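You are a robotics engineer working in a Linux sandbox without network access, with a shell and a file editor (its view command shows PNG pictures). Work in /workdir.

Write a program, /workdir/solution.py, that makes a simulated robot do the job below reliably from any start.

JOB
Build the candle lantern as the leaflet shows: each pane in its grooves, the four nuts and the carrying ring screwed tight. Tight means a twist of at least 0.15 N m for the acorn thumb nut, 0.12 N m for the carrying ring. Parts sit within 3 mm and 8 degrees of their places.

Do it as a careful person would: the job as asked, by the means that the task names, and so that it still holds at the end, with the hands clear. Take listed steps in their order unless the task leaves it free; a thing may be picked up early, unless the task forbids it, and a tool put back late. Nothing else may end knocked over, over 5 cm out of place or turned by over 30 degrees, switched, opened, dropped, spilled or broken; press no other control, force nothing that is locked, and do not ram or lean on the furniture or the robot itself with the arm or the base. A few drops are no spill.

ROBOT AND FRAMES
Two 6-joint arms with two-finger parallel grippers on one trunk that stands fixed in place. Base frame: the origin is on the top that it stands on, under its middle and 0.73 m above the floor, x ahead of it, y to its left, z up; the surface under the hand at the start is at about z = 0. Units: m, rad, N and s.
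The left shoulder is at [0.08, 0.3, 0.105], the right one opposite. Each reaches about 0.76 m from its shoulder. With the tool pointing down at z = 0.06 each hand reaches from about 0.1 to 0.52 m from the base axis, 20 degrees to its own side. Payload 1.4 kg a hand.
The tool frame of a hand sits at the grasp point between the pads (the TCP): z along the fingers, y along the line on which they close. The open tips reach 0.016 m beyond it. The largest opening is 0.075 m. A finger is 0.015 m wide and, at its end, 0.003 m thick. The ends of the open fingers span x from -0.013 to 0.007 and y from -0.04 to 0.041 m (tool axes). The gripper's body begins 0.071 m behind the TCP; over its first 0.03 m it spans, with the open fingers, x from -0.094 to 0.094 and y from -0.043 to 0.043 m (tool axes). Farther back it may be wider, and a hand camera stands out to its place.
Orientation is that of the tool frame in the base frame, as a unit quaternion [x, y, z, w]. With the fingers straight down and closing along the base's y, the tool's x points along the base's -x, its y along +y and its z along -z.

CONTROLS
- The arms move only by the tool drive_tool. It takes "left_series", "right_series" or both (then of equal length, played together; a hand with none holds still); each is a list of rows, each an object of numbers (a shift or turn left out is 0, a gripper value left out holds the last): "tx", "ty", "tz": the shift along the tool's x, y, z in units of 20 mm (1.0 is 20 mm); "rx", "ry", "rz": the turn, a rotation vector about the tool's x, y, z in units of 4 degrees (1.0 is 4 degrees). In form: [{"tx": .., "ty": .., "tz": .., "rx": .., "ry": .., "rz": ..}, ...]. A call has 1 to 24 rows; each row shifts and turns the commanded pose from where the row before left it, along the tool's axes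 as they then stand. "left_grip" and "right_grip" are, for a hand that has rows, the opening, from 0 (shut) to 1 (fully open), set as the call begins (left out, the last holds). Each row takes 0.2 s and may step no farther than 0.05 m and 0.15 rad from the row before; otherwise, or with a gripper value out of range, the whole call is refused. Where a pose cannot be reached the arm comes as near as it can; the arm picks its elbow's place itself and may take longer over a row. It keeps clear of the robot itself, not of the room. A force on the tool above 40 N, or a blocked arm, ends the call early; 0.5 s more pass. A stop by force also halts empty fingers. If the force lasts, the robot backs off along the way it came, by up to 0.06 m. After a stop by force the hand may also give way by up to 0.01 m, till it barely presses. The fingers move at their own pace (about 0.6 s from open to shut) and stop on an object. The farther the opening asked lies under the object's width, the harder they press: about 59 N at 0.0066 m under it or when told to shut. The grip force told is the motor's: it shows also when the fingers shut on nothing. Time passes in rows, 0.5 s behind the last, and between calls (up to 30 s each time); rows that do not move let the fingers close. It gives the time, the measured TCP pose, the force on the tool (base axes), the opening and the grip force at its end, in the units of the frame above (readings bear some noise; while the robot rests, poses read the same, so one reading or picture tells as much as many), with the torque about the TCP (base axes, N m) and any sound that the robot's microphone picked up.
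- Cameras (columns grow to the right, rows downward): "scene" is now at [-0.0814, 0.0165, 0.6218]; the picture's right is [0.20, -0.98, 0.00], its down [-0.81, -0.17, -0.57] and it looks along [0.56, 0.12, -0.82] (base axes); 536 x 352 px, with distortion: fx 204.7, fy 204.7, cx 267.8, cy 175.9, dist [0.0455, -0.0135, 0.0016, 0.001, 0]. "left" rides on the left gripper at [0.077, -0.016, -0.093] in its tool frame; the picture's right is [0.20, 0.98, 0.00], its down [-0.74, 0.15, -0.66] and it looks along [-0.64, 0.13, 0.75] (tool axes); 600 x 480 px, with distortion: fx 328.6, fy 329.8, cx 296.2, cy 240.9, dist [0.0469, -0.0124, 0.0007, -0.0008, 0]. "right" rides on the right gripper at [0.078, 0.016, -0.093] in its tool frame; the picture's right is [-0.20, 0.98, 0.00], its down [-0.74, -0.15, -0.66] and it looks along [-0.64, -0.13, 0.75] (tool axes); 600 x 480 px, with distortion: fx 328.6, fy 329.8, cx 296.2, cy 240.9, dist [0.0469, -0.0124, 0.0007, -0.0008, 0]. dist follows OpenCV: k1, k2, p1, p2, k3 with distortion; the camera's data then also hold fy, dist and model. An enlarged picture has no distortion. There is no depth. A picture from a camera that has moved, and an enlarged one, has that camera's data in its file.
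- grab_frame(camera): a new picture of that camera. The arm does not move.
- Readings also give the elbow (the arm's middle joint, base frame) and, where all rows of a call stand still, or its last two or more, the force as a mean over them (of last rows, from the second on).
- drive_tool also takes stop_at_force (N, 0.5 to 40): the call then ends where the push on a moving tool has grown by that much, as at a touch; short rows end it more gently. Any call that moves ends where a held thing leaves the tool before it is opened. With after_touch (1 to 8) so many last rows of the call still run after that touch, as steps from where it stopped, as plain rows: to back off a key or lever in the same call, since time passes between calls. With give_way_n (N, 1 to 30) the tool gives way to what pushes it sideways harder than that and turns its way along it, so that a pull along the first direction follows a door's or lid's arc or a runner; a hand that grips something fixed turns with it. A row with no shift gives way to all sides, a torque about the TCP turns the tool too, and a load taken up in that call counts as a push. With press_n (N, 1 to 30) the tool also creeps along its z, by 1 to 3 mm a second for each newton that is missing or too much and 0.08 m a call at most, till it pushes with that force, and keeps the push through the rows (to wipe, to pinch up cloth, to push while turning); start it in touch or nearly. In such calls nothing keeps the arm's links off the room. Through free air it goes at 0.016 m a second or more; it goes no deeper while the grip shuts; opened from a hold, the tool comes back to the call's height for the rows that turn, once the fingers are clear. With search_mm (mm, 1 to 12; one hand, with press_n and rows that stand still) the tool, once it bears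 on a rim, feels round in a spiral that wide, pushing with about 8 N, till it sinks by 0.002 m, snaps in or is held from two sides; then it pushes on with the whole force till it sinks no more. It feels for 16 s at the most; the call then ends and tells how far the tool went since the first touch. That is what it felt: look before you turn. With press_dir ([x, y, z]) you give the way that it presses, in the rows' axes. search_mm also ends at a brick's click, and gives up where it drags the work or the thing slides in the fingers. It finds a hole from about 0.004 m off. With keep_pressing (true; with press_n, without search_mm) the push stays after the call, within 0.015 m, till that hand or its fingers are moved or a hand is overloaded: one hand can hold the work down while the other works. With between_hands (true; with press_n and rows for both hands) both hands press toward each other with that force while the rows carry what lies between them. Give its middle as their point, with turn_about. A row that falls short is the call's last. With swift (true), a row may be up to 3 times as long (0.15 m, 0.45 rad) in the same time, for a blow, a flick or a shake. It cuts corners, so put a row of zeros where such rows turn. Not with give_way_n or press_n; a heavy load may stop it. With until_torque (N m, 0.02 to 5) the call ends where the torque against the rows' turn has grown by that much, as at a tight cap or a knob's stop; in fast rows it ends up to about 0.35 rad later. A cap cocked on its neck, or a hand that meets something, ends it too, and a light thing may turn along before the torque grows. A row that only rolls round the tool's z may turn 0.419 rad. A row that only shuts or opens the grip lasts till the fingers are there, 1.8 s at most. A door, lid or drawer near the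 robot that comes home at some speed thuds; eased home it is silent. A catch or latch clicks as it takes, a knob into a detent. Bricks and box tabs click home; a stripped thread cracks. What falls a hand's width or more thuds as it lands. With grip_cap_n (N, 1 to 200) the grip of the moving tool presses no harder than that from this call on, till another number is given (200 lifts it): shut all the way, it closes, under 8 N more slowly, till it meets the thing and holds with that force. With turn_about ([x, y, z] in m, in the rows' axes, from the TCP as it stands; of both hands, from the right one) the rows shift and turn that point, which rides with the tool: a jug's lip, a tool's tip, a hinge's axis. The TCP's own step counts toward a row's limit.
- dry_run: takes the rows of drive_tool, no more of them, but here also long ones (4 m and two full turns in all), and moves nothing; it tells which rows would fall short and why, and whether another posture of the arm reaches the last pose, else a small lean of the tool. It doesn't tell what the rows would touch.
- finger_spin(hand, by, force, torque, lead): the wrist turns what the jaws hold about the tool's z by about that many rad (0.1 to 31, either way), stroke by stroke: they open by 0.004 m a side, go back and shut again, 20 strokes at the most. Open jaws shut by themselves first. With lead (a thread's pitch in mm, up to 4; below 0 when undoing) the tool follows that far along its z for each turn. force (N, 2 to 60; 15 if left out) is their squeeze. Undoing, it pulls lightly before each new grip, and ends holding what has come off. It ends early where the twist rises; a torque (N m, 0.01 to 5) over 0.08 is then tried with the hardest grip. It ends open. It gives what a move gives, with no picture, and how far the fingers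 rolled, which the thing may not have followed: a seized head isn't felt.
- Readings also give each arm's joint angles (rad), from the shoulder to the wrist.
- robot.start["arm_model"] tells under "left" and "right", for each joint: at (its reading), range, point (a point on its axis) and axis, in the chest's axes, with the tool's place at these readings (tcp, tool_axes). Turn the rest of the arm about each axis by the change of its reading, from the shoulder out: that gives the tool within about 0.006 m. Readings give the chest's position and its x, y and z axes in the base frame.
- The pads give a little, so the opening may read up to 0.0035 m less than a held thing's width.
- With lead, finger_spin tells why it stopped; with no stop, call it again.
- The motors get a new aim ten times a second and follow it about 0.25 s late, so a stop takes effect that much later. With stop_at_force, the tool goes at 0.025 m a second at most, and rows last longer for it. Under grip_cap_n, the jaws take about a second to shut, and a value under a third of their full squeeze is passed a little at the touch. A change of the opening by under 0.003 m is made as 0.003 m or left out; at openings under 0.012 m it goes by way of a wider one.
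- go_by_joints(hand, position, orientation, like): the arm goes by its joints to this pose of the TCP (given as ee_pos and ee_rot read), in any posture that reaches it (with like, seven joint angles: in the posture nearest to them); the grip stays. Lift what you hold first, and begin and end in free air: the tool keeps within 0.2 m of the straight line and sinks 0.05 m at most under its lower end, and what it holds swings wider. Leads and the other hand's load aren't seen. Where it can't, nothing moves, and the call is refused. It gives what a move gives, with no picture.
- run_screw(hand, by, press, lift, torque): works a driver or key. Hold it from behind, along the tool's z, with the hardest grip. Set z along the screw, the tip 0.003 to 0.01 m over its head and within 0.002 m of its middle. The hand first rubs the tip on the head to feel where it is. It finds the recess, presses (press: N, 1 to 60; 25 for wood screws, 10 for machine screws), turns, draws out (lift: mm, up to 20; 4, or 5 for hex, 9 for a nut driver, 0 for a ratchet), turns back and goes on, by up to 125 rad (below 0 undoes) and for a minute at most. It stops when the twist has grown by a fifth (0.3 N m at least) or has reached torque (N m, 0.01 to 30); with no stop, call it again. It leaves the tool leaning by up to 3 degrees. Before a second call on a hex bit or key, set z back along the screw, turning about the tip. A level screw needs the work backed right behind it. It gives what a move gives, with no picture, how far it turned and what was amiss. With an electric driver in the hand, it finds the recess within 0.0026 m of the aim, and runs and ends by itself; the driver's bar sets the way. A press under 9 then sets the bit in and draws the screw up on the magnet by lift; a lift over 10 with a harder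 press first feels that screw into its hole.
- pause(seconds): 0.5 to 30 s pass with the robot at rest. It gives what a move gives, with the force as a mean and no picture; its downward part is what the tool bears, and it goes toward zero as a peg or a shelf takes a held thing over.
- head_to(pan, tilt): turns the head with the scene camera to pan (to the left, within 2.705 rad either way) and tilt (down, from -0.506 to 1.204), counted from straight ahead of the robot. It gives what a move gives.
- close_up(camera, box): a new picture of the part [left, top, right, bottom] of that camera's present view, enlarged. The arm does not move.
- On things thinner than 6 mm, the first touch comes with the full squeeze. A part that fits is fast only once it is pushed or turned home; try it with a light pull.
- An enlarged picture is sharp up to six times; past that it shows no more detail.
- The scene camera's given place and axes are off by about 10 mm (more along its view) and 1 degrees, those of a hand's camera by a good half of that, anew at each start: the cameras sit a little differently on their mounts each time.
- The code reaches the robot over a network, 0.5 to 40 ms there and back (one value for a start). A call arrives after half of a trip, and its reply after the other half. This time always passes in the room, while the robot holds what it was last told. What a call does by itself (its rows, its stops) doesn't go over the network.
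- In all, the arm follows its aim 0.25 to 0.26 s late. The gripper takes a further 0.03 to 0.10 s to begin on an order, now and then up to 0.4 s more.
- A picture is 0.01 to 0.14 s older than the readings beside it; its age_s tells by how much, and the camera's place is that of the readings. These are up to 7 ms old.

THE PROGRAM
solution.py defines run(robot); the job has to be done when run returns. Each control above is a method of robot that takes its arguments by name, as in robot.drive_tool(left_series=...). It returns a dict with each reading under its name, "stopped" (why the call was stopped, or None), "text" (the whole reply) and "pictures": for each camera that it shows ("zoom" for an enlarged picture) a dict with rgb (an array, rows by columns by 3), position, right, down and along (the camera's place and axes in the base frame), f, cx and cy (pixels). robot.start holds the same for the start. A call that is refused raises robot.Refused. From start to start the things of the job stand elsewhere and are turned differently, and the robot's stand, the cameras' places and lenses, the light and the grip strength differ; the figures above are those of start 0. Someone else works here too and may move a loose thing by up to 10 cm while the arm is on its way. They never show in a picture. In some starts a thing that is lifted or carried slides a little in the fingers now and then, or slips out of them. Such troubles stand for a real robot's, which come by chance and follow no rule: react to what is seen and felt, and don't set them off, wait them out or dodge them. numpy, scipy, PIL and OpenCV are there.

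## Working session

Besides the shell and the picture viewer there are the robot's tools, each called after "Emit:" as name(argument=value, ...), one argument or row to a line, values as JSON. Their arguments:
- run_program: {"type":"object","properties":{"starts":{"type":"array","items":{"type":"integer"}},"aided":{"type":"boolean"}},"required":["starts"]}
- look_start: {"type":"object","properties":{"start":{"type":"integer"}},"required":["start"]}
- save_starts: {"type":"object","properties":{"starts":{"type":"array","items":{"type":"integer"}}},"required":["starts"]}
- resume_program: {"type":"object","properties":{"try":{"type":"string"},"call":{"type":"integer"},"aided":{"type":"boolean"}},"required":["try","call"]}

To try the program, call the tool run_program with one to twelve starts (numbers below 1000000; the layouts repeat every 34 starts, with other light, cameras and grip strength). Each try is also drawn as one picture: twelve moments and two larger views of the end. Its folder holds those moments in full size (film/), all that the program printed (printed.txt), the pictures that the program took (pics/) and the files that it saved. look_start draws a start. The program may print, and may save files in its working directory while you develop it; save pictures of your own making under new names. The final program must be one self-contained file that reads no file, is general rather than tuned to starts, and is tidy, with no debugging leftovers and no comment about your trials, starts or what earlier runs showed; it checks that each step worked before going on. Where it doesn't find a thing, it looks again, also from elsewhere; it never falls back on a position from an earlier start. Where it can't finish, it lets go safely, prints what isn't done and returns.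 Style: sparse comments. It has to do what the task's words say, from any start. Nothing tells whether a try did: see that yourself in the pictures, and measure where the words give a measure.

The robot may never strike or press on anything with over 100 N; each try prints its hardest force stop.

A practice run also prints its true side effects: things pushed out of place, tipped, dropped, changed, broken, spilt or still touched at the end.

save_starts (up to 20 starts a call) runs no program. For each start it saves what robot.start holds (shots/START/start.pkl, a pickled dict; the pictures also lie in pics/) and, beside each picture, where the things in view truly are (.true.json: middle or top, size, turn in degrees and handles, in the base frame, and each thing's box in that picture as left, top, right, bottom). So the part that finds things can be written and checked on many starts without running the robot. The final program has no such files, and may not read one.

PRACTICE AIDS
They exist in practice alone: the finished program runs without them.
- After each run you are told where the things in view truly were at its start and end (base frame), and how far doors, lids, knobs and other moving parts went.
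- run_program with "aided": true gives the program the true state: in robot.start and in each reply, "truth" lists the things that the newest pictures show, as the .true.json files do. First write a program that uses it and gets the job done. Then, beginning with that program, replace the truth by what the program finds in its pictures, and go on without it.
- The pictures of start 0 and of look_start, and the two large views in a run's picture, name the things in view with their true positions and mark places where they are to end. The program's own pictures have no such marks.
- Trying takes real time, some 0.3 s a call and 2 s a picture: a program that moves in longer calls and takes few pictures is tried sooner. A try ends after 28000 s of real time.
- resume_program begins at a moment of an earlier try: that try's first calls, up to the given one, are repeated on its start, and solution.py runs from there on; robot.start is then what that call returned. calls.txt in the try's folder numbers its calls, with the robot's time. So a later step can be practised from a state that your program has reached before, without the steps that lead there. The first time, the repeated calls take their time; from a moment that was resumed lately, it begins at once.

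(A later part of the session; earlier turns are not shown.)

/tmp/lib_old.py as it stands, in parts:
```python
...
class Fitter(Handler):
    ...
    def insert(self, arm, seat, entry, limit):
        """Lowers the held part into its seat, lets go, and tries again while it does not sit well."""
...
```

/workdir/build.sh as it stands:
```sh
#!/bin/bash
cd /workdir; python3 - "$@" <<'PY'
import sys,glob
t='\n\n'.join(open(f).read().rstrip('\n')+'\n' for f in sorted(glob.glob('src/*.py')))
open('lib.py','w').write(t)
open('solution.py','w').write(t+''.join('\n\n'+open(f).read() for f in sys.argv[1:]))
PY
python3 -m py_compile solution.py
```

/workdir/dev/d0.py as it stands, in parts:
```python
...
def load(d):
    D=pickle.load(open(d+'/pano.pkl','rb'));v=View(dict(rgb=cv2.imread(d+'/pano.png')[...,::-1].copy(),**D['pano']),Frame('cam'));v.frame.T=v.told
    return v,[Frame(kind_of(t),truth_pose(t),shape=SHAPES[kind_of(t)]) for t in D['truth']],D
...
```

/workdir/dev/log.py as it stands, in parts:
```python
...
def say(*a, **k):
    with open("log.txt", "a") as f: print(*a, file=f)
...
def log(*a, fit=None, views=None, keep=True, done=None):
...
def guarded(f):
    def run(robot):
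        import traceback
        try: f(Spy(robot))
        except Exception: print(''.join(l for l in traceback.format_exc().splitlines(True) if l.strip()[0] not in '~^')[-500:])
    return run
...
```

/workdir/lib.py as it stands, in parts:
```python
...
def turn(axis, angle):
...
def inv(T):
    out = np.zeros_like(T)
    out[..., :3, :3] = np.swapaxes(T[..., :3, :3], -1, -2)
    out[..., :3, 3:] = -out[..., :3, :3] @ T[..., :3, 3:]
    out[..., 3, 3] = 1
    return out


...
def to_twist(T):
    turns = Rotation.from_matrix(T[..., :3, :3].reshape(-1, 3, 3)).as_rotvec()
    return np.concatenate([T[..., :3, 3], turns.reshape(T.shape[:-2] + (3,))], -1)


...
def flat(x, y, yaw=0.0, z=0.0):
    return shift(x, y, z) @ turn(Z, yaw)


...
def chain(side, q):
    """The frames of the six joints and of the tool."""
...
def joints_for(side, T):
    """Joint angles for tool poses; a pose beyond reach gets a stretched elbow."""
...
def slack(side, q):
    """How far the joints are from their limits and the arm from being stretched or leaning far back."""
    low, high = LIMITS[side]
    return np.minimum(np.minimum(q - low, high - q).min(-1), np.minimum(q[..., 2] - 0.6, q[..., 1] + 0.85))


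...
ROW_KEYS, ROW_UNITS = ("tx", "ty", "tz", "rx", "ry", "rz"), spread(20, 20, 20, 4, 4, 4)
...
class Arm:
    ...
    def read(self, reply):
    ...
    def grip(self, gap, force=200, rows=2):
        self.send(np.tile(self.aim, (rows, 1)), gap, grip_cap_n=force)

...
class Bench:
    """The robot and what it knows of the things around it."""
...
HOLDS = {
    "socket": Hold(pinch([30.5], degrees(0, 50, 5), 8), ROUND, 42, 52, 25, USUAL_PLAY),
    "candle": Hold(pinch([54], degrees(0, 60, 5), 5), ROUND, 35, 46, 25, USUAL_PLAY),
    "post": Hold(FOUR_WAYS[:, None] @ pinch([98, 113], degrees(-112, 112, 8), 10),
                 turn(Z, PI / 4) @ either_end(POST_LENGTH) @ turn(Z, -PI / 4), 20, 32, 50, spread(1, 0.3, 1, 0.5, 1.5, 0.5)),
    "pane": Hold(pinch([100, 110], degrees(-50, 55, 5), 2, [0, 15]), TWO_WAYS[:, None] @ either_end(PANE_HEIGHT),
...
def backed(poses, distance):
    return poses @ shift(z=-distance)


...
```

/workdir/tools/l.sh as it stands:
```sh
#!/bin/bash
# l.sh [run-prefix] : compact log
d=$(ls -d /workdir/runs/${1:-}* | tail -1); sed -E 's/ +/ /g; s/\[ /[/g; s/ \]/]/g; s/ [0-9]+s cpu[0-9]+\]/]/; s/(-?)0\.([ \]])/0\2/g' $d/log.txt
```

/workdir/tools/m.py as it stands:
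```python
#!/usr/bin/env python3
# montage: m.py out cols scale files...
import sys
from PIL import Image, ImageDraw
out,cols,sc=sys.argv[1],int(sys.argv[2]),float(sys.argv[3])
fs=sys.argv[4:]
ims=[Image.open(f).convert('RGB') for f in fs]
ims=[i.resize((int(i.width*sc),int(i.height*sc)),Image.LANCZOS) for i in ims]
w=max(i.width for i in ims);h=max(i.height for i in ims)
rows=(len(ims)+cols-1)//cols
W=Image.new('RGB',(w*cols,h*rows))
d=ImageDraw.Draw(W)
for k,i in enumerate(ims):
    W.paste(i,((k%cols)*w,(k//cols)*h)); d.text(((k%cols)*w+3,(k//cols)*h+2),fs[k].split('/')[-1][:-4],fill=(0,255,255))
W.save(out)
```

```bash
cd /workdir && tools/l.sh 033_start10 | awk '/done post/{n++} n>=4' | cut -c1-170 | head -150
```

```text
[383 c410] done post
[384 c410] plan pane 1.058 right [0.0, 1.52, 0.98, 1.16]
[385 c412] locate pane 0.932 [0.73 -3.45 -0. -0.59 0. 0.24] [-0.28 2.22 -1.07 -0.24 0. 0.21]
[387 c414] locate pane 0.937 [0. -0.2 -0. 0.13 -0. -0.11] [-0.15 0.13 -0.18 -0.01 0.02 0.01]
[390 c415] at grip [0.26 0.21 0.25 -0.05 0.1 0.11]
[391 c416] gripped pane 2.4 52.7
[394 c424] inspect pane [0.91, 0.95, 0.89, 0.92] 0.272 [0.09 -0.07 -0.9 -0.05 0.55 0.23] [1.15 -1.74 -0.62 0. -0.38 0.14] [-0.11 -0.96 -0.03 -0.02 -0.05 -0.26]
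[395 c424] miss [-2.53 -0.6 0.6 0.01 0.27 0.2] [2.5 2.7 3.8]
[398 c428] inspect pane [0.89, 0.95, 0.89, 0.92] 0.239 [0.13 -0.03 -0.05 0. 0.05 0.06] [-0.07 0.07 0.11 -0.15 -0.07 -0.06] [-0.03 -0.27 -0.03 0. -0.04 -0.04]
[399 c428] miss [0.53 -0.29 -0.08 -0.15 -0.15 -0.1] [3. 4.3 5.1]
[400 c428] slot [-0.3 -0.21 0. -0. -0. 0.37] 46.929 1.0 0.0
[403 c432] inspect pane [0.93, 0.91, 0.94, 0.91] 0.217 [-0.25 -0. 0.14 0.02 -0.07 -0.07] [0.03 -0.06 -0.13 -0.09 0.05 -0.07] [0.14 -0.18 -0.04 -0.02 0.02 -0.03]
[404 c432] miss [-0.45 0.09 0.58 -0.09 0.14 0.07] [1.1 1. 0.3]
[405 c433] miss [0.59 -0.09 0.05 -0.07 0.01 0.07] [1.5 1.2 0.2]
[406 c434] miss [0.95 -0.12 0.44 -0.15 0.07 0.05] [1.3 1.9 1.2]
[407 c435] miss [2.14 0.63 1.11 -0.1 -0.55 0.25] [0.8 0.8 0.5]
[408 c436] miss [1.12 0.3 0.45 -0.09 -0.3 0.07] [-1.5 -2.1 -3.2]
[409 c438] inspect pane [0.92, 0.94, 0.97, 0.92] 0.225 [0.4 0.04 -0.53 0.04 -0.18 0.05] [-0.46 -0.46 -0.11 0.24 0.04 0.01] [0.05 -0.27 -0.04 -0.01 0.01 0.04]
[410 c438] miss [1. -0.22 1.04 -0.26 -0.45 -0.2] [-1.5 -2.1 -3.2]
[411 c438] miss [0.87 -0.22 111.04 -0.26 -0.45 -0.2] [-1.5 -2.1 -3.2]
[412 c439] miss [0.03 -0.74 -0.12 -0.15 -0.05 -0.07] [0.6 1.7 0.6]
[413 c440] miss [1.23 -0.13 1.85 -0.12 -0.12 0.11] [1.2 1.6 6.7]
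[414 c441] miss [1.37 -0.4 -0.15 -0.12 -0.12 0.11] [-2.9 -2.5 1.9]
[415 c445] sits pane 0.886 [0. 0.29 0.29 -0.16 0.1 -0.]
[416 c445] done pane
[417 c445] plan pane 1.052 right [0.0, 1.52, 0.87, 1.03]
[418 c447] locate pane 0.926 [0.25 -3.58 -0. -1.98 -0. 0.31] [-0.81 2.34 -1.04 -0.28 0.04 0.33]
[420 c449] locate pane 0.9 [0.78 0.45 0. -0.09 0.01 0.1] [0.72 -0.3 0.02 0.02 -0.04 -0.02]
[423 c451] at grip [0.13 0.27 -0.31 -0.11 0.04 0.34]
[424 c452] gripped pane 2.4 53.0
[427 c458] inspect pane [0.91, 0.94, 0.69, 0.96] 0.688 [0.36 -0.14 -1.24 0.05 0.21 0.38] [0.56 -0.65 -1.45 0.01 -0.26 -0.33] [0.09 0.2 -0.02 0.02 0. -0.02]
[428 c461] inspect pane [0.91, 0.91, 0.96, 0.69, 0.97, 0.95] 0.227 [0.49 -0.1 -1.36 0.07 0.2 0.37] [0.36 -0.65 -1.45 0.07 -0.31 -0.08] [0.23 0.42 -0.01 0.01 0.01 0.16]
[429 c461] miss [-3.24 -1.3 1.06 0.1 0.04 -0.53] [-4.9 -3.4 -7.4]
[431 c465] inspect pane [0.92, 0.96, 0.96, 0.5, 0.96, 0.96] 0.225 [0.35 -0.01 -0.17 0.01 0.13 0.12] [0.24 -0.6 0.48 0.09 -0.1 -0.03] [-0.04 0.11 -0. 0.02 0. 0.03]
[432 c465] miss [-0.8 -0.96 -0.84 -0.07 -0.1 -0.32] [0.5 -0.1 -1.3]
[433 c465] slot [0.13 0.01 0. -0. -0. 0.27] 46.895 1.0 0.0
[435 c469] inspect pane [0.91, 0.92, 0.92, 0.38, 0.95, 0.93] 0.228 [-0.52 -0.06 0.54 -0.07 0.06 -0.07] [-0.21 1.61 0.87 -0.15 0.02 -0.12] [-0.06 -0.39 -0.01 0.02 0.02 -0.
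[436 c469] miss [1.52 2.39 -2.12 0.23 0.17 0.32] [3.9 4.9 4.]
[442 c478] inspect pane [0.91, 0.95, 0.96, 0.56, 0.95, 0.94] 0.222 [0.15 0.01 -0.22 0.03 -0.05 0.02] [-0.29 -0.4 -0.36 -0.03 0.03 -0.01] [0.06 0.13 -0.02 -0. -0.01 0.03]
[443 c478] miss [-0.32 -0.71 1.7 -0.12 -0.12 -0.04] [-2.3 -1.3 -4.5]
[444 c479] miss [-1.09 0.69 0.68 0.17 0.13 0.07] [2.1 2.3 2.1]
[445 c480] miss [0.53 0.08 1.73 -0.11 -0.11 -0.04] [1.3 2.7 1.7]
[446 c481] miss [1.29 1.06 2.76 0.17 -0.37 0.2] [1.6 0.5 1.3]
[447 c482] miss [-1.42 0.12 1.84 -0.07 0.18 -0.] [-1.9 -1.8 -3.3]
[448 c482] slot [0.23 -0.01 0. -0. -0. 0.32] 46.993 1.0 0.0
[451 c487] inspect pane [0.87, 0.92, 0.95, 0.5, 0.96, 0.97] 0.227 [-0.09 0.02 0.05 0.04 -0.05 -0.06] [0.02 0.28 0.08 -0.07 -0.04 -0.04] [0.02 -0.05 -0.01 -0. 0.01 -0.01]
[452 c487] miss [0.5 0.63 1.06 0.11 -0.16 0.2] [1.9 1.2 0.7]
[453 c488] miss [1.01 -0.13 0.87 0.02 -0.27 0.24] [4.8 4. 5.7]
[454 c489] miss [1.3 0.28 1.44 -0.1 -0.25 0.12] [4.6 3.9 3.4]
[455 c490] miss [2.19 1.12 1.76 -0.05 -0.67 0.26] [-2.1 -3.2 -4.1]
[456 c491] miss [1.76 0.74 2.31 -0.19 -0.68 0.13] [-2.1 -2.1 -3.9]
[457 c494] inspect pane [0.92, 0.93, 0.9, 0.8, 0.95, 0.95] 0.224 [0.7 0.17 -0.7 0.05 -0.12 0.01] [-0.13 -1.7 -0.18 0.1 0.14 0.36] [0.08 0.11 -0.02 -0.01 0.01 -0.]
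[458 c494] miss [0.59 -0.52 2.55 -0.04 -0.67 -0.23] [-2.1 -2.1 -3.9]
[459 c494] miss [0.4 -0.52 112.55 -0.04 -0.67 -0.23] [-2.1 -2.1 -3.9]
[460 c495] miss [0.78 -0.34 2.51 -0.1 -0.33 0.11] [-1.1 -1. 1.5]
[461 c496] miss [0.93 0.07 1.88 -0.01 -0.21 0.07] [-0.3 0. 3.4]
[462 c497] miss [1.03 0.42 0.32 0.06 -0.13 0.1] [-1.6 -2.6 -1.3]
[463 c502] sits pane 0.923 [0. -0.16 -0.67 0.09 -0. 0.07]
[464 c502] done pane
[465 c502] plan pane 0.179 right [0.0, 1.13, 0.86, 0.17]
[466 c502] passes 0.861
[467 c504] locate pane 0.937 [1.04 -3.94 -0. -0.11 0.01 -0.06] [0.08 2.53 -1.69 -0.3 -0.28 0.1]
[469 c506] locate pane 0.939 [-0.14 -0.23 0. 0. -0.01 -0.08] [0.01 0.15 0.3 -0.02 0.07 0.]
[473 c508] at grip [0.14 -0.75 0.22 -0.17 -0.02 0.]
[474 c509] gripped pane 2.4 53.4
[475 c517] locate pane 0.93 [-0.18 -0.02 -0.22 0.12 -0.05 0.27] [-0.01 4.02 -0.48 0.07 -0.08 -0.35]
[478 c520] locate pane 0.875 [-0.33 0.01 -0.84 -0.01 -0.93 -0.07] [-0.78 0.33 -0.66 -0.03 -0.05 0.01]
[481 c522] at grip [0.42 -0.49 0.01 -0.11 -0.07 0.04]
[482 c523] gripped pane 2.4 53.2
[485 c532] inspect pane [0.92, 0.8, 0.0, 0.92] 2.405 [-1.18 -0.04 -0.31 -0.15 -0.78 0.1] [0.35 0. -0.05 0.06 -0.03 -0.18] [0.21 1.54 0.01 -0.02 0.01 0.23]
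[486 c535] inspect pane [0.92, 0.83, 0.93, 0.0, 0.9, 0.93] 0.308 [-1.17 -0.07 -0.42 -0.17 -0.88 0.12] [1.77 -0.05 0.22 0.21 -0.31 0.29] [0.23 1. -0. -0.02 0.02 0.17]
[487 c535] miss [2.03 -0.37 0.15 0.32 -1.05 -0.77] [0.7 2.2 -3.9]
[489 c539] inspect pane [0.92, 0.84, 0.93, 0.0, 0.9, 0.94] 0.267 [0.15 -0.03 -0.11 -0.02 0. -0.01] [0.43 -1.16 -0.33 0.06 0.01 0.06] [0.18 -0.1 0. 0.03 -0. -0.04]
[490 c539] miss [0.25 -1.17 1.29 0.04 -0.33 -0.28] [1.6 -4.8 3.6]
[491 c539] slot [-0.23 -0.34 0. -0. -0. 0.53] 47.212 1.0 0.0
[495 c545] inspect pane [0.92, 0.81, 0.95, 0.58, 0.9, 0.92] 0.219 [-0.39 0.05 0.19 -0. -0.12 0.1] [0.56 1.19 0.43 0.06 0.03 -0.] [-0.13 0.28 0.01 -0.06 0.07 0.03]
[496 c545] miss [0.36 1.3 -0.37 -0. -0.15 -0.22] [1.6 -3.4 4.2]
[498 c549] inspect pane [0.92, 0.85, 0.93, 0.35, 0.87, 0.93] 0.222 [0.66 -0.04 -0.36 0.01 0.2 -0.2] [-1.03 0.3 0.29 -0.37 -0.13 -0.28] [-0.28 -0.07 -0.02 -0.02 -0.04 -0.1
[499 c549] miss [0.25 0.01 -0.14 -0.35 -0.18 0.66] [1.7 -1.2 -0.4]
[500 c550] miss [-0.26 0.19 -0.45 0.13 -0.05 0.36] [-0.3 -0.3 0.7]
[501 c551] miss [0.91 -0.3 -0.77 0.11 -0.15 0.11] [1.9 -1.9 1.8]
[502 c552] miss [2.29 0.51 1.44 0.25 -0.63 0.31] [1.6 -5.1 3.7]
[503 c553] miss [1.13 0.53 0.53 -0.01 -0.61 0.16] [-0.7 -0.7 -0.9]
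[504 c556] inspect pane [0.88, 0.84, 0.94, 0.65, 0.89, 0.93] 0.192 [0.67 -0.17 -0.91 -0.1 -0.35 -0.01] [-0.01 -0.85 0.41 -0.04 0.43 0.22] [0.1 -0.42 -0.01 -0.02 0. -0.04]
[505 c556] miss [-0.24 -0.11 0.36 0.25 -0.51 0.17] [-0.7 -0.7 -0.9]
[506 c556] miss [-0.65 -0.11 110.36 0.25 -0.51 0.17] [-0.7 -0.7 -0.9]
[507 c557] miss [0.24 0.45 0.04 0.17 -0.31 0.02] [0.3 -0.5 1.3]
[508 c558] miss [1.26 0.29 2.51 0.18 -0.41 0.02] [1.3 -2.3 7.9]
[509 c559] miss [1.43 0.24 0.89 0.08 -0.46 -0.03] [-0.2 -0.8 1.]
[510 c564] sits pane 0.884 [-0. 0.28 -0.21 -0.15 -0.12 -0.3]
[511 c564] done pane
[512 c564] plan pane 0.162 right [0.0, 1.52, 0.56, 0.15]
[513 c564] passes 0.55
[514 c566] locate pane 0.939 [0.57 -4.12 -0. -0.19 0. -0.11] [0.15 2.64 -0.8 -0.32 -0.19 0.08]
[516 c568] locate pane 0.928 [0.22 0.18 -0. 0.16 0.01 0.03] [0.11 -0.11 -0.14 0.02 -0.05 -0.]
[519 c569] at grip [-0.62 -0.44 0.86 -0.16 0.09 0.03]
[520 c570] gripped pane 2.4 52.9
[521 c578] locate pane 0.955 [0.38 -0.34 -0.41 -0.16 -0.38 0.42] [-0.4 3.79 -0.54 0.09 0.56 -0.39]
[524 c581] locate pane 0.946 [-0.07 -0.01 0.34 -0.02 -0.39 0.02] [0.39 -0.27 0.06 0.03 0. -0.03]
[528 c584] at grip [0.82 0.29 -0.03 -0.15 0.3 0.07]
[529 c585] gripped pane 2.4 53.1
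[532 c594] inspect pane [0.92, 0.86, 0.87, 0.89] 1.009 [0.74 0.35 1.08 0.12 0.39 -0.11] [2.54 -1.89 0.26 0.24 0.14 0.25] [-0.22 0.22 0. 0. -0.05 0.01]
[533 c597] inspect pane [0.92, 0.86, 0.87, 0.87, 0.88, 0.93] 0.209 [1.03 0.26 0.54 0.07 -0. -0.1] [2.83 -1.98 0.52 0.23 0.04 0.41] [-0.16 -0.08 0. 0.05 -0.03 0.03]
[534 c597] miss [-1.66 -1.35 -3.83 -0.03 -0.08 -0.61] [0.3 -0.6 0.1]
[536 c601] inspect pane [0.92, 0.86, 0.94, 0.76, 0.89, 0.94] 0.192 [-0.06 0.06 0.1 0.02 0.12 -0.09] [-0.24 0.3 -0.11 0.02 -0. 0.03] [-0.03 0. 0. 0.08 -0. 0.05]
[537 c601] miss [-0.31 0.67 1.02 -0.15 -0.14 -0.3] [-0.6 4.5 0.6]
[538 c601] slot [0.08 -0.07 0. -0. -0. 0.56] 47.415 1.0 0.0
[540 c605] inspect pane [0.9, 0.0, 0.86, 0.93, 0.86, 0.92] 0.223 [0.59 -0.11 -0.43 -0.06 0.01 -0.02] [-0.27 1.66 1.66 -0.14 -0.09 -0.03] [-0.4 0.45 0.01 -0.01 -0.05 -0.09
[541 c605] miss [0.98 2.29 -1.34 0.24 0.31 0.01] [0.4 -2.4 0.8]
[544 c610] inspect pane [0.9, 0.0, 0.84, 0.91, 0.87, 0.92] 0.216 [0.28 -0.07 -0.23 -0.04 -0.04 0.01] [-0.36 -0.35 0.1 -0.1 0.05 -0.04] [0.2 0.03 0. 0.02 -0. 0.03]
[545 c610] miss [-0.58 -0.67 0.2 0.13 0.28 0.15] [-0.5 6.4 -0.8]
[547 c614] inspect pane [0.9, 0.0, 0.82, 0.9, 0.87, 0.92] 0.215 [0.04 -0.07 -0.2 -0.02 -0.17 0.08] [0.23 -0.73 -0.11 0.04 0.1 0.07] [0.15 -0.11 0.01 0.03 -0.03 0.08]
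[548 c614] miss [-0.42 -0.88 -0.15 0.17 0.19 -0.17] [-0.5 -3.5 2.8]
[552 c618] miss [-0.36 0.07 0.51 0.17 0.08 0.08] [-1. -2.8 1.2]
[553 c619] miss [0.07 0.36 -0.14 0.16 0.08 0.07] [1.2 -3.1 0.7]
[554 c620] miss [1.58 0.65 2.61 -0.06 -0.42 0.24] [-1.2 0.7 -0.2]
[555 c621] miss [0.11 0.63 -0.15 -0.11 -0.08 -0.05] [-0.7 -6.7 4.4]
[556 c621] slot [0.22 0.04 0. -0. -0. 0.51] 47.313 1.0 0.0
[561 c628] inspect pane [0.92, 0.0, 0.83, 0.91, 0.85, 0.92] 0.234 [0.06 0.03 -0.04 0.01 0. -0.1] [-0.46 1.01 0.31 0.05 0.08 -0.02] [-0.08 0.12 0. -0.01 -0.01 -0.08]
[562 c628] miss [0.61 0.32 1.24 -0.4 -0.1 0.15] [1.1 3. -1.]
[563 c629] miss [-0.15 0.38 -0.19 -0. 0.02 -0.17] [1.7 -7.5 4.1]
[564 c630] miss [0.08 0.42 0.08 0.03 0.02 -0.28] [1.8 -3.7 1.4]
[565 c631] miss [1.68 0.64 2.05 0.17 -0.57 0.17] [-0.8 -3. 1.8]
[566 c632] miss [1.3 0.74 1.04 0.11 0.02 0.12] [-0.8 6.4 -0.3]
[567 c635] inspect pane [0.88, 0.67, 0.84, 0.93, 0.87, 0.93] 0.158 [0.37 -0.08 -0.32 -0.04 -0.09 0.05] [0.62 -0.66 -0.97 0.22 0.13 0.02] [0.33 -0.08 0. -0.02 0.01 -0.01]
[568 c635] miss [-0.45 -0.47 0.97 0.07 0.08 -0.07] [-0.8 6.4 -0.3]
[569 c635] miss [-0.96 -0.47 110.97 0.07 0.08 -0.07] [-0.8 6.4 -0.3]
[570 c636] miss [0.24 -0.64 1.91 -0.14 0.07 -0.16] [-1.6 0.4 0.2]
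[571 c637] miss [0.23 -0.74 2.89 -0.12 -0.03 -0.41] [-0.4 -4. 5.1]
[572 c638] miss [0.35 -0.92 1.2 -0.12 -0.03 -0.41] [-0.2 1.1 0.]
[573 c643] sits pane 0.795 [-0. 0.3 -1.07 -0.16 1.23 1.06]
[574 c643] done pane
[575 c643] plan roof 1.076 left [1.52, 1.51, 1.52, 1.52]
[576 c647] locate roof 0.898 [0.83 0.96 0. 0.01 0. 14.26] [2.67 -0.71 1.79 0.83 -0.09 0.15]
[579 c650] locate roof 0.835 [0.55 -0.61 0. -0. -0. 0.04] [0.76 0.39 0.18 -0.04 0.05 0.05]
[583 c653] at grip [-0.46 0.74 -0.31 -0.19 0.07 0.16]
[584 c654] gripped roof 38.8 53.0
[587 c659] inspect roof [0.75, 0.95, 0.0, 0.9] 0.594 [0.61 -0.05 0.56 -0.06 -0.04 -0.17] [3.57 3.46 0.98 0.63 -0.05 -0.73] [0.08 0.17 0.01 0.03 0.05 0.04]
[588 c662] inspect roof [0.73, 0.93, 0.82, 0.0, 0.91, 0.91] 0.304 [0.7 -0.1 0.49 -0.07 -0.08 -0.14] [2.51 3.36 0.19 0.5 -0.23 -0.47] [-0.13 -0.78 -0.01 0.07 -0.02 0.08]
[589 c664] inspect roof [0.74, 0.92, 0.84, 0.83, 0.0, 0.9, 0.91, 0.94] 0.19 [0.66 -0.06 0.51 -0.05 -0.06 -0.15] [2.75 3.56 -0.03 0.44 -0.31 -0.37] [0.07 -0.98 -0.02 0.06 
[590 c664] miss [-2.11 -0.17 -4.41 -0.79 -0.2 0.02] [-4.7 2.2 -7.2]
[595 c671] inspect roof [0.75, 0.96, 0.82, 0.0, 0.94, 0.94] 0.265 [-0.13 0.04 0.17 0.05 -0.04 0.02] [0.42 -0.12 0.27 0.21 0.11 -0.14] [-0.09 0.01 -0.01 0.04 0. 0.]
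[596 c671] miss [-0.06 -0.6 -0.88 -0.15 -0.09 -0.04] [-1.1 0.1 -4.9]
[597 c671] peck -0.8 0.0
[598 c672] miss [0.71 -0.51 0.26 -0.13 0.09 -0.12] [0.8 0.2 -0.7]
[599 c673] miss [0.08 -0.8 0.48 -0.06 0.16 -0.09] [3.8 -0.7 0.]
[600 c674] miss [0.28 -0.69 1.1 0.02 0.09 -0.05] [2.7 -1.9 -0.4]
[601 c674] miss [-0.52 -0.68 3.1 0.02 0.09 -0.05] [2.7 -1.9 -0.4]
[602 c675] miss [0.78 -0.44 2.68 -0.17 -0.29 0.04] [4.1 -1.7 3.1]
[603 c676] miss [0.68 0.43 0.79 -0.11 -0.21 0.07] [-2.9 1.5 -3.6]
```

View /workdir/runs/033_start10/film.png

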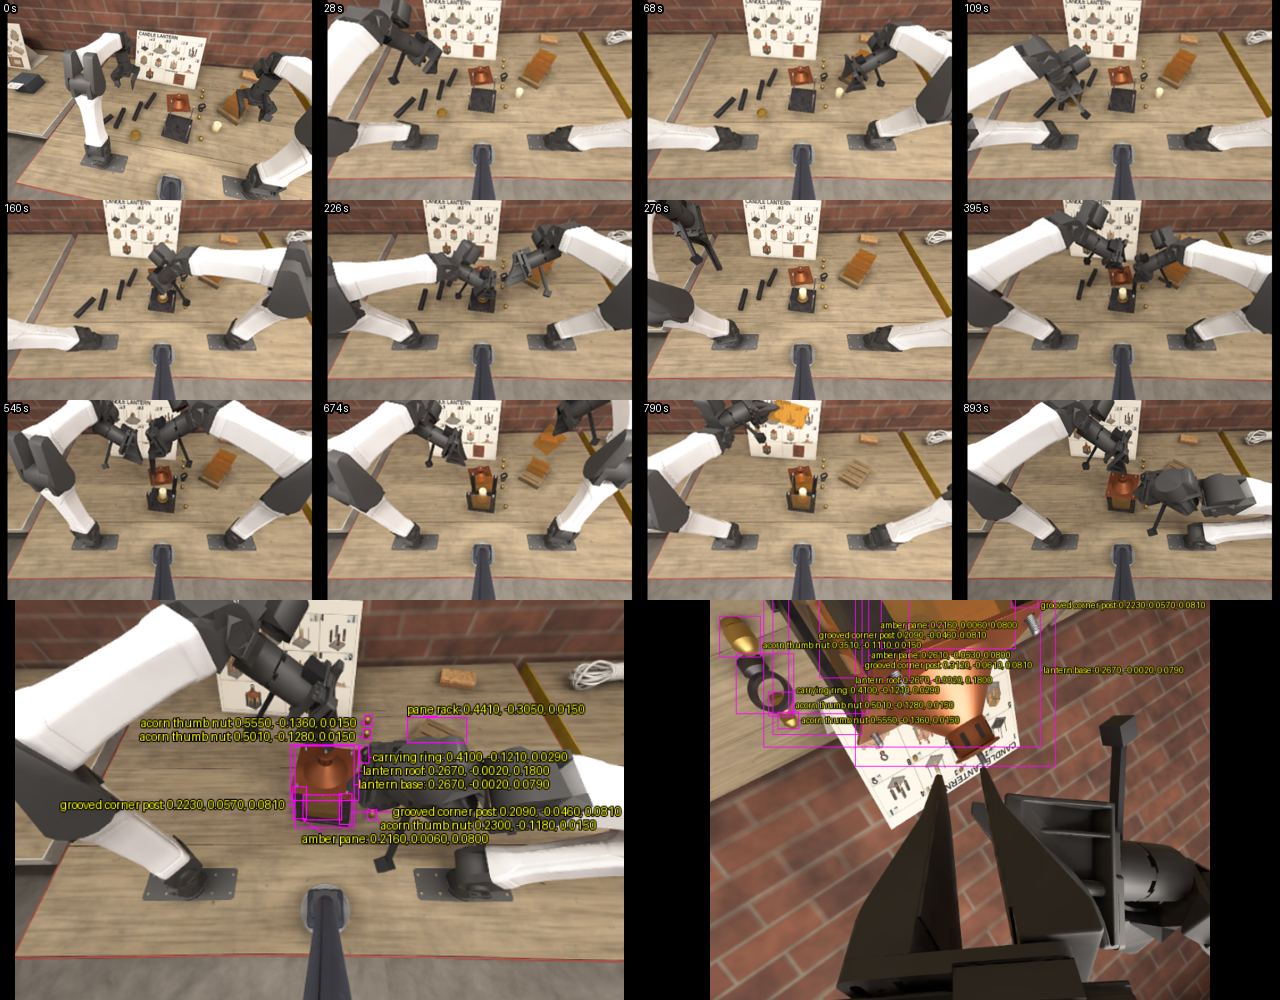

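```bash
cd /workdir && tools/l.sh 033_start1/ 2>/dev/null | head -0; d=runs/033_start1; sed -E 's/ +/ /g; s/\[ /[/g; s/ \]/]/g; s/ [0-9]+s cpu[0-9]+\]/]/' $d/log.txt | grep -v -E "miss \[|inspect|groove |peck" | awk '/done post/{n++} n>=1' | cut -c1-170; echo; tools/l.sh 033_start10 | awk '/done candle/{n++} n>=1' | head -75 | grep -v -E "inspect|groove " | cut -c1-130 | tail -48
```

```text
[170 c167] done post
[171 c169] locate post 0.974 [-0. -0.02 -0.73 -0.21 -0. -0.01] [-0.1 0.48 -0.43 -0.11 0.45 0.05]
[174 c169] grooves [1. 0. 0. -1.]
[175 c169] plan post 0.685 left [1.01, 0.26, 1.08, 1.09]
[176 c173] locate post 0.97 [-0.35 -0. 2.07 -0.01 0.08 0.04] [2.1 0.16 -0.7 1.66 0.55 1.16]
[178 c175] locate post 0.967 [0.24 -0.01 -0.06 0. -0.05 0.07] [0.92 -0.2 -1.41 0.69 0.15 0.45]
[182 c179] at grip [1.7 -0.89 -0.39 0.61 0.7 0.08]
[183 c180] gripped post 19.7 54.4
 !! 181 drive_tool stopped in row 7 (left hand): the held thing left the tool; the commanded pose is now the measured one []
[184 c181] TROUBLE the post slipped out of the fingers
[202 c191] survey {'roof': 1, 'pane': 4, 'post': 3, 'socket': 0, 'candle': 0, 'ring': 1, 'nut': 4}
[203 c193] locate post 0.94 [0. 0.52 -2.53 -0.45 -0. 0.03] [0.18 -1.45 1.17 -0.02 1.15 -0.23]
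[206 c193] grooves [1. 1. 0. 0.]
[207 c193] plan post 0.0 left [1.0, 0.0, 1.07, 1.09]
[208 c193] passes 0.897
[209 c195] locate post 0.932 [0.69 -0. 0.05 0.02 0.22 -0.05] [-0.07 0.39 -1.28 2.39 0.71 -0.12]
[211 c197] locate post 0.97 [0.72 0.01 -0.32 -0.03 -0.28 0.04] [0.26 0.46 1.37 -0.45 -0.21 -0.03]
[215 c200] at grip [0.26 -0.09 -0.71 0.14 0.11 -0.26]
[216 c201] gripped post 19.7 54.3
[217 c208] locate post 0.969 [0.57 0.41 -1.41 0.15 0.43 0.18] [-0.66 0.91 -4.35 -0.21 -0.18 -0.58]
[220 c211] locate post 0.956 [0.34 0.01 0.63 0.14 -0.25 0.06] [1.58 -0.26 0.93 0.09 0.18 0.]
[224 c214] at grip [-0.1 0.67 0.55 0.08 -0.15 -0.18]
[225 c215] gripped post 19.7 54.2
[245 c242] sits post 0.959 [-0.28 -0.05 0.42 -0.08 -0.14 0.9]
[246 c242] done post
[247 c244] locate post 0.954 [0. -0.07 -2.08 -0.04 -0. 0.02] [-0.17 -1.34 0.33 0.33 0.81 -0.02]
[250 c244] grooves [1. 1. 0. 0.]
[251 c244] plan post 0.0 left [1.01, 0.0, 1.07, 0.58]
[252 c244] passes 0.51
[253 c246] locate post 0.942 [0.24 -0. -0.27 0.01 -0.15 -0.01] [-0.11 0.15 -0.91 0.58 0.56 -0.21]
[255 c248] locate post 0.968 [0.89 -0. -0.54 -0. -0.24 -0.01] [0.19 0.57 -0.52 0.13 -0.03 -0.1]
[258 c250] at grip [-0.43 -0.03 -0.94 0.02 -0.25 0.04]
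[259 c251] gripped post 19.7 54.3
[260 c260] locate post 0.955 [-0.27 0.85 -0.99 0.32 0.33 0.02] [0.12 -2.72 -4.89 0.03 -0.16 0.63]
[263 c263] locate post 0.853 [0.16 0.03 0.34 -0.02 -0.06 0.03] [0.55 0.95 0.62 -0.07 0.09 -0.06]
[266 c265] at grip [0.91 0.24 -0.75 -0.11 -0.21 0.1]
[267 c266] gripped post 20.0 54.2
[285 c294] sits post 0.956 [0.09 0.02 0.33 -0.18 -0.04 -0.56]
[286 c294] done post
[287 c296] locate post 0.967 [-0. 0.3 -1.83 0.03 0. -0.01] [-0.44 0.94 -0.77 -0.01 0.3 -0.1]
[290 c296] grooves [1. 0. 0. -1.]
[291 c296] plan post 0.166 right [1.01, 0.53, 0.83, 0.43]
[292 c296] passes 0.528
[293 c301] locate post 0.866 [1.17 -0. -3.97 -0.01 -0.53 0.03] [-0.73 0.86 -4.48 -0.93 -0.69 0.72]
[296 c304] locate post 0.858 [-0.5 0.01 1.09 -0.01 0.1 -0.01] [0.7 -0.31 1.84 0.08 0.08 -0.03]
 !! 306 drive_tool None ["right hand out of reach, approached as far as the arm can: row 2 (row 2: the arm would meet the robot's body; short by 0.007 m and 0.0 rad)"]
 !! 307 drive_tool None ["right hand out of reach, approached as far as the arm can: row 1 (row 1: the arm would meet the robot's body; short by 0.023 m and 0.0 rad)"]
 !! 308 drive_tool None ["right hand out of reach, approached as far as the arm can: row 1 (row 1: the arm would meet the robot's body; short by 0.022 m and 0.0 rad)"]
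[300 c308] at grip [-14.16 -0.6 -17.04 0.02 0.19 -0.03]
[301 c309] gripped post 0.0 41.5
[302 c311] TROUBLE the fingers missed the post
[319 c320] survey {'roof': 1, 'pane': 4, 'post': 1, 'socket': 0, 'candle': 0, 'ring': 1, 'nut': 4}
[320 c323] locate post 0.96 [-0. 0.5 -1.39 -0.25 -0. -0.01] [0.09 0.84 -0.68 -0.03 0.36 -0.01]
[323 c323] grooves [1. 0. 0. -1.]
[324 c323] plan post 0.18 right [1.01, 0.56, 0.81, 0.42]
[325 c323] passes 0.557
[326 c328] locate post 0.97 [0.08 -0. -1.02 0.01 0.2 0.] [-0.97 0.05 -2.06 -0.04 0.36 0.05]
[329 c331] locate post 0.77 [0.04 0. -0.37 -0.01 0.17 -0.01] [0.31 0.02 -0.01 0.12 -0.1 -0.11]
 !! 333 drive_tool None ["right hand out of reach, approached as far as the arm can: row 2 (row 2: the arm would meet the robot's body; short by 0.01 m and 0.0 rad)"]
 !! 334 drive_tool None ["right hand out of reach, approached as far as the arm can: row 1 (row 1: the arm would meet the robot's body; short by 0.024 m and 0.0 rad)"]
 !! 335 drive_tool None ["right hand out of reach, approached as far as the arm can: row 1 (row 1: the arm would meet the robot's body; short by 0.024 m and 0.0 rad)"]
[333 c335] at grip [-16.45 0.29 -18.08 -0.27 0.01 0.13]
[334 c336] gripped post 0.0 41.7
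TROUBLE the fingers missed the post

[166 c156] miss [-1.01 -3.3 2.67 -1.1 0.14 0.1] [-2. -1.5 -0.6]
[167 c157] miss [-2.02 -6.1 7.31 -1.85 -0.01 -0.48] [0.8 1.6 7.5]
[168 c158] miss [0.67 -3.24 5.39 -1.57 -0.13 -0.22] [0.4 6.1 3.7]
[169 c163] sits post 0.952 [0.17 -0.49 4.62 -0.31 -0.28 -1.16]
[170 c167] locate post 0.953 [0.01 -1.56 0. -0. -0.01 -0.82] [1.41 -0.01 -0.23 0.21 0.37 -0.37]
[172 c169] locate post 0.919 [-0.34 -0.58 -0.01 -0. -0. -0.14] [-1.14 0.19 -1.26 0. 0.08 -0.01]
[175 c171] at grip [0.37 -0.47 -0.37 0.02 0.02 -0.35]
[176 c172] gripped post 19.9 52.8
[177 c172] miss [-0.43 -2.61 4.62 -0.32 -0.29 -2.12] [-3. 2.4 0.3]
[178 c173] miss [-1.42 -6.29 6.57 -1.49 0.02 -0.89] [1. 3.3 11.3]
[179 c174] miss [0.49 -4.3 4.85 -1.22 -0.11 -0.62] [-1.2 7.1 3.9]
[180 c178] sits post 0.913 [0.63 0.07 4.43 0.02 -0.1 2.76]
[181 c180] locate post 0.954 [-0.7 -0.77 0. -0. -0.01 -3.71] [1.46 0.48 0.45 0.05 0.23 -0.42]
[183 c182] locate post 0.921 [1.02 -2.23 -0.01 0.01 0. 0.9] [-0.87 -0.72 -2.33 0.05 0.03 -0.04]
[186 c184] at grip [0.22 -0.7 -1.08 0.4 0.17 -0.11]
[187 c185] gripped post 19.9 52.8
[188 c185] miss [-0.76 -2.93 4.43 0.03 -0.11 -0.06] [1.4 -0.8 1.4]
[189 c186] miss [-0.52 -6.34 6.42 -1.36 -0.28 -0.45] [1.1 -2.2 8.3]
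[190 c187] miss [0.9 -4.41 4.5 -1.19 -0.31 -0.52] [1.4 3.7 6.9]
[191 c191] sits post 0.912 [0.38 -0.73 4.64 -0.48 -0.13 -1.74]
[192 c193] locate post 0.948 [0.69 -1. 0. -0. -0.01 -0.92] [1.56 -0.44 0.33 0.14 0.12 -0.27]
[194 c195] locate post 0.857 [-0.22 0.29 -0.01 -0. -0. -0.15] [-1.7 0.13 -1. 0.02 -0.03 -0.03]
[197 c197] at grip [0.99 0.35 -0.5 0.04 -0.07 -0.22]
[198 c198] gripped post 19.9 53.0
[199 c198] TROUBLE the post does not sit well
[221 c207] survey {'roof': 1, 'pane': 4, 'post': 3, 'socket': 0, 'candle': 0, 'ring': 1, 'nut': 4}
[222 c207] plan post 0.752 left [1.0, 0.0, 1.04, 1.09]
[227 c214] miss [-0.27 4.48 -2.25 0.64 1.14 0.24] [4. -2.6 1.]
[234 c223] miss [0.78 0.35 0.53 -0.05 -0.23 -0.07] [-1.6 2.1 -6.5]
[235 c223] peck -0.8 0.0
[236 c224] miss [-0.42 -0.17 0.55 -0.01 0.06 -0.04] [3.7 -2.5 -0.1]
[237 c225] miss [-0.09 -0.07 0.67 -0.01 0.06 -0.04] [2.1 -1.4 -0.3]
[238 c226] miss [0.07 -0.11 0.39 -0.01 0.05 -0.04] [1.9 -1.6 -0.6]
[239 c226] miss [0.1 0.69 126.39 -0.01 0.05 -0.04] [1.9 -1.6 -0.6]
[240 c227] miss [0.66 -4.59 4.81 -1.01 -0.22 -0.28] [-0.7 -2.2 0.3]
[241 c228] miss [0.04 -4.09 3.16 -0.59 0.01 -0.41] [0. -1.6 -0.8]
[242 c229] miss [1.9 -2.14 1.22 -0.48 -0.38 -0.27] [-0.9 4.2 -4.6]
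[243 c234] sits post 0.948 [0.38 -0.38 -0.47 -0. -0.04 -0.85]
[244 c234] done post
[245 c237] locate post 0.967 [-0. -1.23 0.07 -0.02 0.01 0.01] [0.46 -0.11 -0.92 -0.23 0.79 0.09]
[248 c237] grooves [1. 1. 0. 0.]
[249 c237] plan post 0.0 left [1.01, 0.0, 1.04, 1.09]
[250 c237] passes 0.925
[251 c239] locate post 0.956 [-0. 1. 1.9 0.23 -0. 0.04] [1.05 0.58 -1.83 2.03 0.08 -0.13]
[253 c241] locate post 0.956 [0. 0.24 -0.39 -0.37 0.01 -0.02] [-0.11 0.15 1.27 -0.25 0.01 0.04]
[257 c244] at grip [-0.21 -0.41 -0.38 -0.14 -0.01 0.24]
[258 c245] gripped post 19.9 52.9
[259 c253] locate post 0.942 [-0.27 0.21 -0.08 0.31 -0.01 -0.06] [-4.29 3.13 -3.35 -0.11 -0.22 -0.15]
```

```bash
cd /workdir && python3 - <<'EOF'
p='/workdir/dev/log.py'; s=open(p).read()
s=s.replace("""print(''.join(l for l in traceback.format_exc().splitlines(True) if l.strip()[0] not in '~^')[-500:])""","""print(''.join(l for l in traceback.format_exc().splitlines(True) if l.strip() and l.strip()[0] not in '~^')[-350:])""")
open(p,'w').write(s)
EOF
cat > dev/r5.py <<'EOF'
@guarded
def run(robot):
    b = Bench(robot); rng = np.random.default_rng(0)
    L, R = b.arms
    hold = HOLDS["post"]; data = []
    def rows(arm, qs):
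        poses = np.r_[[arm.hand.pose], chain(arm.side, qs)[-1]]
        return [dict(zip(ROW_KEYS, (t / ROW_UNITS).tolist())) for t in to_twist(inv(poses[:-1]) @ poses[1:])]
    for gap in (0.032,):
        L.grip(0.02); R.grip(gap)
        while len(data) < 150:
            x, y, z, pitch, yaw, roll = rng.uniform((0.25, -0.1, 0.2, 0.6, -1.2, -1.7), (0.45, 0.1, 0.4, 2.9, 1.2, 1.7))
            H = flat(x, y, np.arctan2(y - 0.3, x - 0.06), z) @ turn(Y, pitch) @ turn(X, yaw) @ turn(Z, roll)
            ql = joints_for(1, H)
            if slack(1, ql) < 0.2: continue
            G = H @ inv(hold.grips[rng.integers(len(hold.grips))]) @ hold.symmetry[1] @ hold.grips[rng.integers(len(hold.grips))]
            G[:3, 3] += (H[:3, 3] - G[:3, 3]) * rng.uniform(0, 0.7)
            way = backed(G, np.linspace(0.12, -0.04, 17))
            qr = joints_for(-1, way)
            if slack(-1, qr).min() < 0.15: continue
            t = np.linspace(0, 1, 8)[1:, None]
            qL = np.r_[L.q + t * (ql - L.q), np.tile(ql, (17, 1))]
            qR = np.r_[R.q + t * (qr[0] - R.q), qr]
            try: r = robot.r.dry_run(left_series=rows(L, qL), right_series=rows(R, qR))
            except robot.Refused as e: say("refused", e); continue
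            data.append((ql, qr, r["text"]))
    pickle.dump(data, open("dry.pkl", "wb"))
    print(data[0][2][:500], list(r))
EOF
./build.sh dev/log.py dev/r5.py; cd runs/033_start1; python3 ../../tools/m.py /tmp/a.jpg 3 0.7 L0176*.jpg L0178*.jpg L0203*.jpg L0293*.jpg L0296*.jpg L0329*.jpg
```

```text
(no output)
```

Emit:
run_program(
  starts=[10],
)

```text
start 10: the program ran to its end; ended at 9 s after 152 calls; force stops 0; side effects: none; picture: runs/034_start10/film.png
truly, at the start (base frame, m): lantern base middle [0.268, -0.002, 0.079], turned -8.0 degrees; candle socket middle [0.192, 0.197, 0.018], turned -44.0 degrees; wax candle middle [0.294, -0.186, 0.032], turned -51.0 degrees; grooved corner post middle [0.424, 0.173, 0.01], turned -105.0 degrees; amber pane middle [0.39, -0.264, 0.067], turned -129.0 degrees; grooved corner post middle [0.338, 0.228, 0.01], turned -93.0 degrees; amber pane middle [0.427, -0.294, 0.067], turned -129.0 degrees; grooved corner post middle [0.277, 0.311, 0.01], turned -91.0 degrees; amber pane middle [0.455, -0.317, 0.067], turned -129.0 degrees; grooved corner post middle [0.231, 0.391, 0.01], turned -121.0 degrees; amber pane middle [0.488, -0.343, 0.067], turned -129.0 degrees; lantern roof middle [0.442, 0.009, 0.037], turned -169.0 degrees; acorn thumb nut middle [0.501, -0.128, 0.015], turned -146.0 degrees; acorn thumb nut middle [0.23, -0.118, 0.015], turned -79.0 degrees; acorn thumb nut middle [0.555, -0.136, 0.015], turned 123.0 degrees; acorn thumb nut middle [0.351, -0.111, 0.015], turned 69.0 degrees
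truly, at the end (base frame, m): lantern base middle [0.268, -0.002, 0.079], turned -8.0 degrees; candle socket middle [0.192, 0.197, 0.018], turned -44.0 degrees; wax candle middle [0.294, -0.186, 0.032], turned -51.0 degrees; grooved corner post middle [0.424, 0.173, 0.01], turned -105.0 degrees; amber pane middle [0.39, -0.264, 0.067], turned -129.0 degrees; grooved corner post middle [0.338, 0.228, 0.01], turned -93.0 degrees; amber pane middle [0.427, -0.294, 0.067], turned -129.0 degrees; grooved corner post middle [0.277, 0.311, 0.01], turned -91.0 degrees; amber pane middle [0.455, -0.317, 0.067], turned -129.0 degrees; grooved corner post middle [0.231, 0.391, 0.01], turned -121.0 degrees; amber pane middle [0.488, -0.343, 0.067], turned -129.0 degrees; lantern roof middle [0.442, 0.009, 0.037], turned -169.0 degrees; acorn thumb nut middle [0.501, -0.128, 0.015], turned -146.0 degrees; acorn thumb nut middle [0.23, -0.118, 0.015], turned -79.0 degrees; acorn thumb nut middle [0.555, -0.136, 0.015], turned 123.0 degrees; acorn thumb nut middle [0.351, -0.111, 0.015], turned 69.0 degrees
every row is in reach ['stopped', 'text', 'every row is in reach', 'pictures']
```

View /tmp/a.jpg

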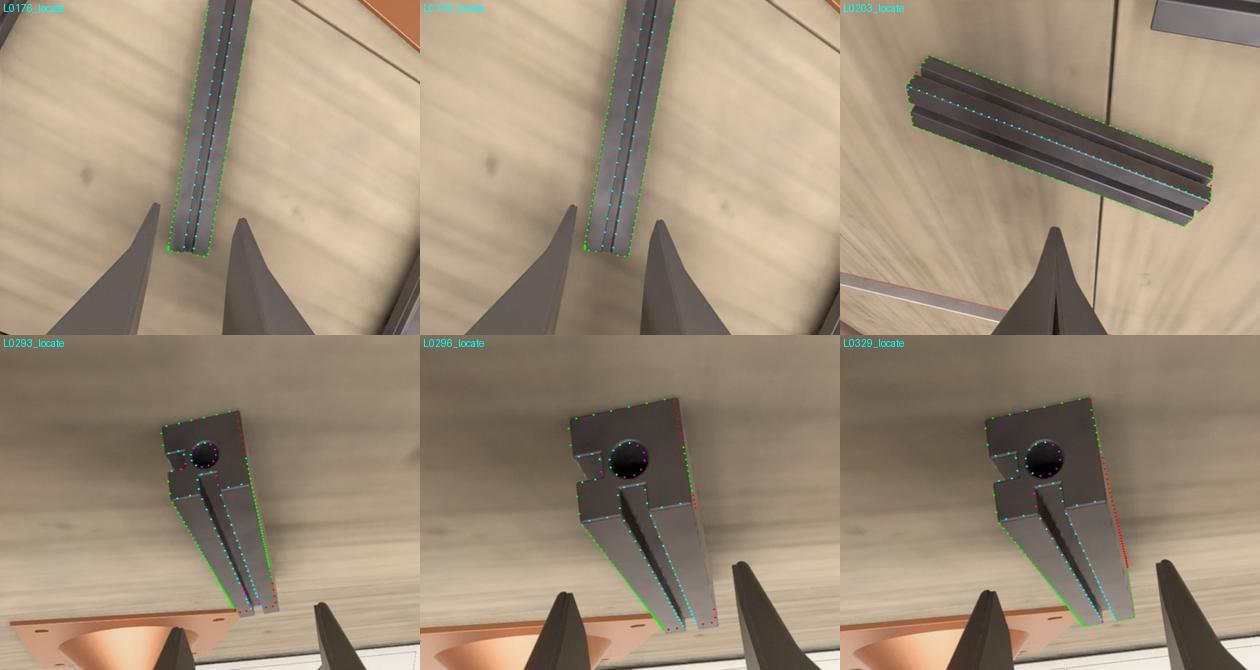

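```bash
cd /workdir && cat > dev/c1.py <<'EOF'
import sys, re, pickle; sys.path.insert(0, ".")
exec(open("lib.py").read()); np.set_printoptions(precision=1, suppress=True, linewidth=200)
data = pickle.load(open("runs/034_start10/dry.pkl", "rb"))
print(sum("every row" in d[2] for d in data))
k = 0
for d in data:
    if "every row" not in d[2] and k < 4: print(d[2][:420]); k += 1
EOF
python3 dev/c1.py
```

```text
122
right hand would fall short: row 13, 14, 15, 16, 17, 18, 19, 20, 21, 22, 23, 24 (row 13: the arm would meet the other arm; short by 0.01 m and 0.0 rad; another posture of the arm reaches the last pose)
right hand would fall short: row 15, 16, 17, 18, 19, 20, 21, 22, 23, 24 (row 15: the arm would meet the other arm; short by 0.005 m and 0.0 rad; another posture of the arm reaches the last pose)
right hand would fall short: row 24 (row 24: the arm would meet the other arm; short by 0.013 m and 0.0 rad; another posture of the arm reaches the last pose)
right hand would fall short: row 12, 13, 14, 15, 16, 17, 18, 19, 20, 21, 22, 23, 24 (row 12: the arm would meet the other arm; short by 0.005 m and 0.0 rad; another posture of the arm reaches the last pose)
```

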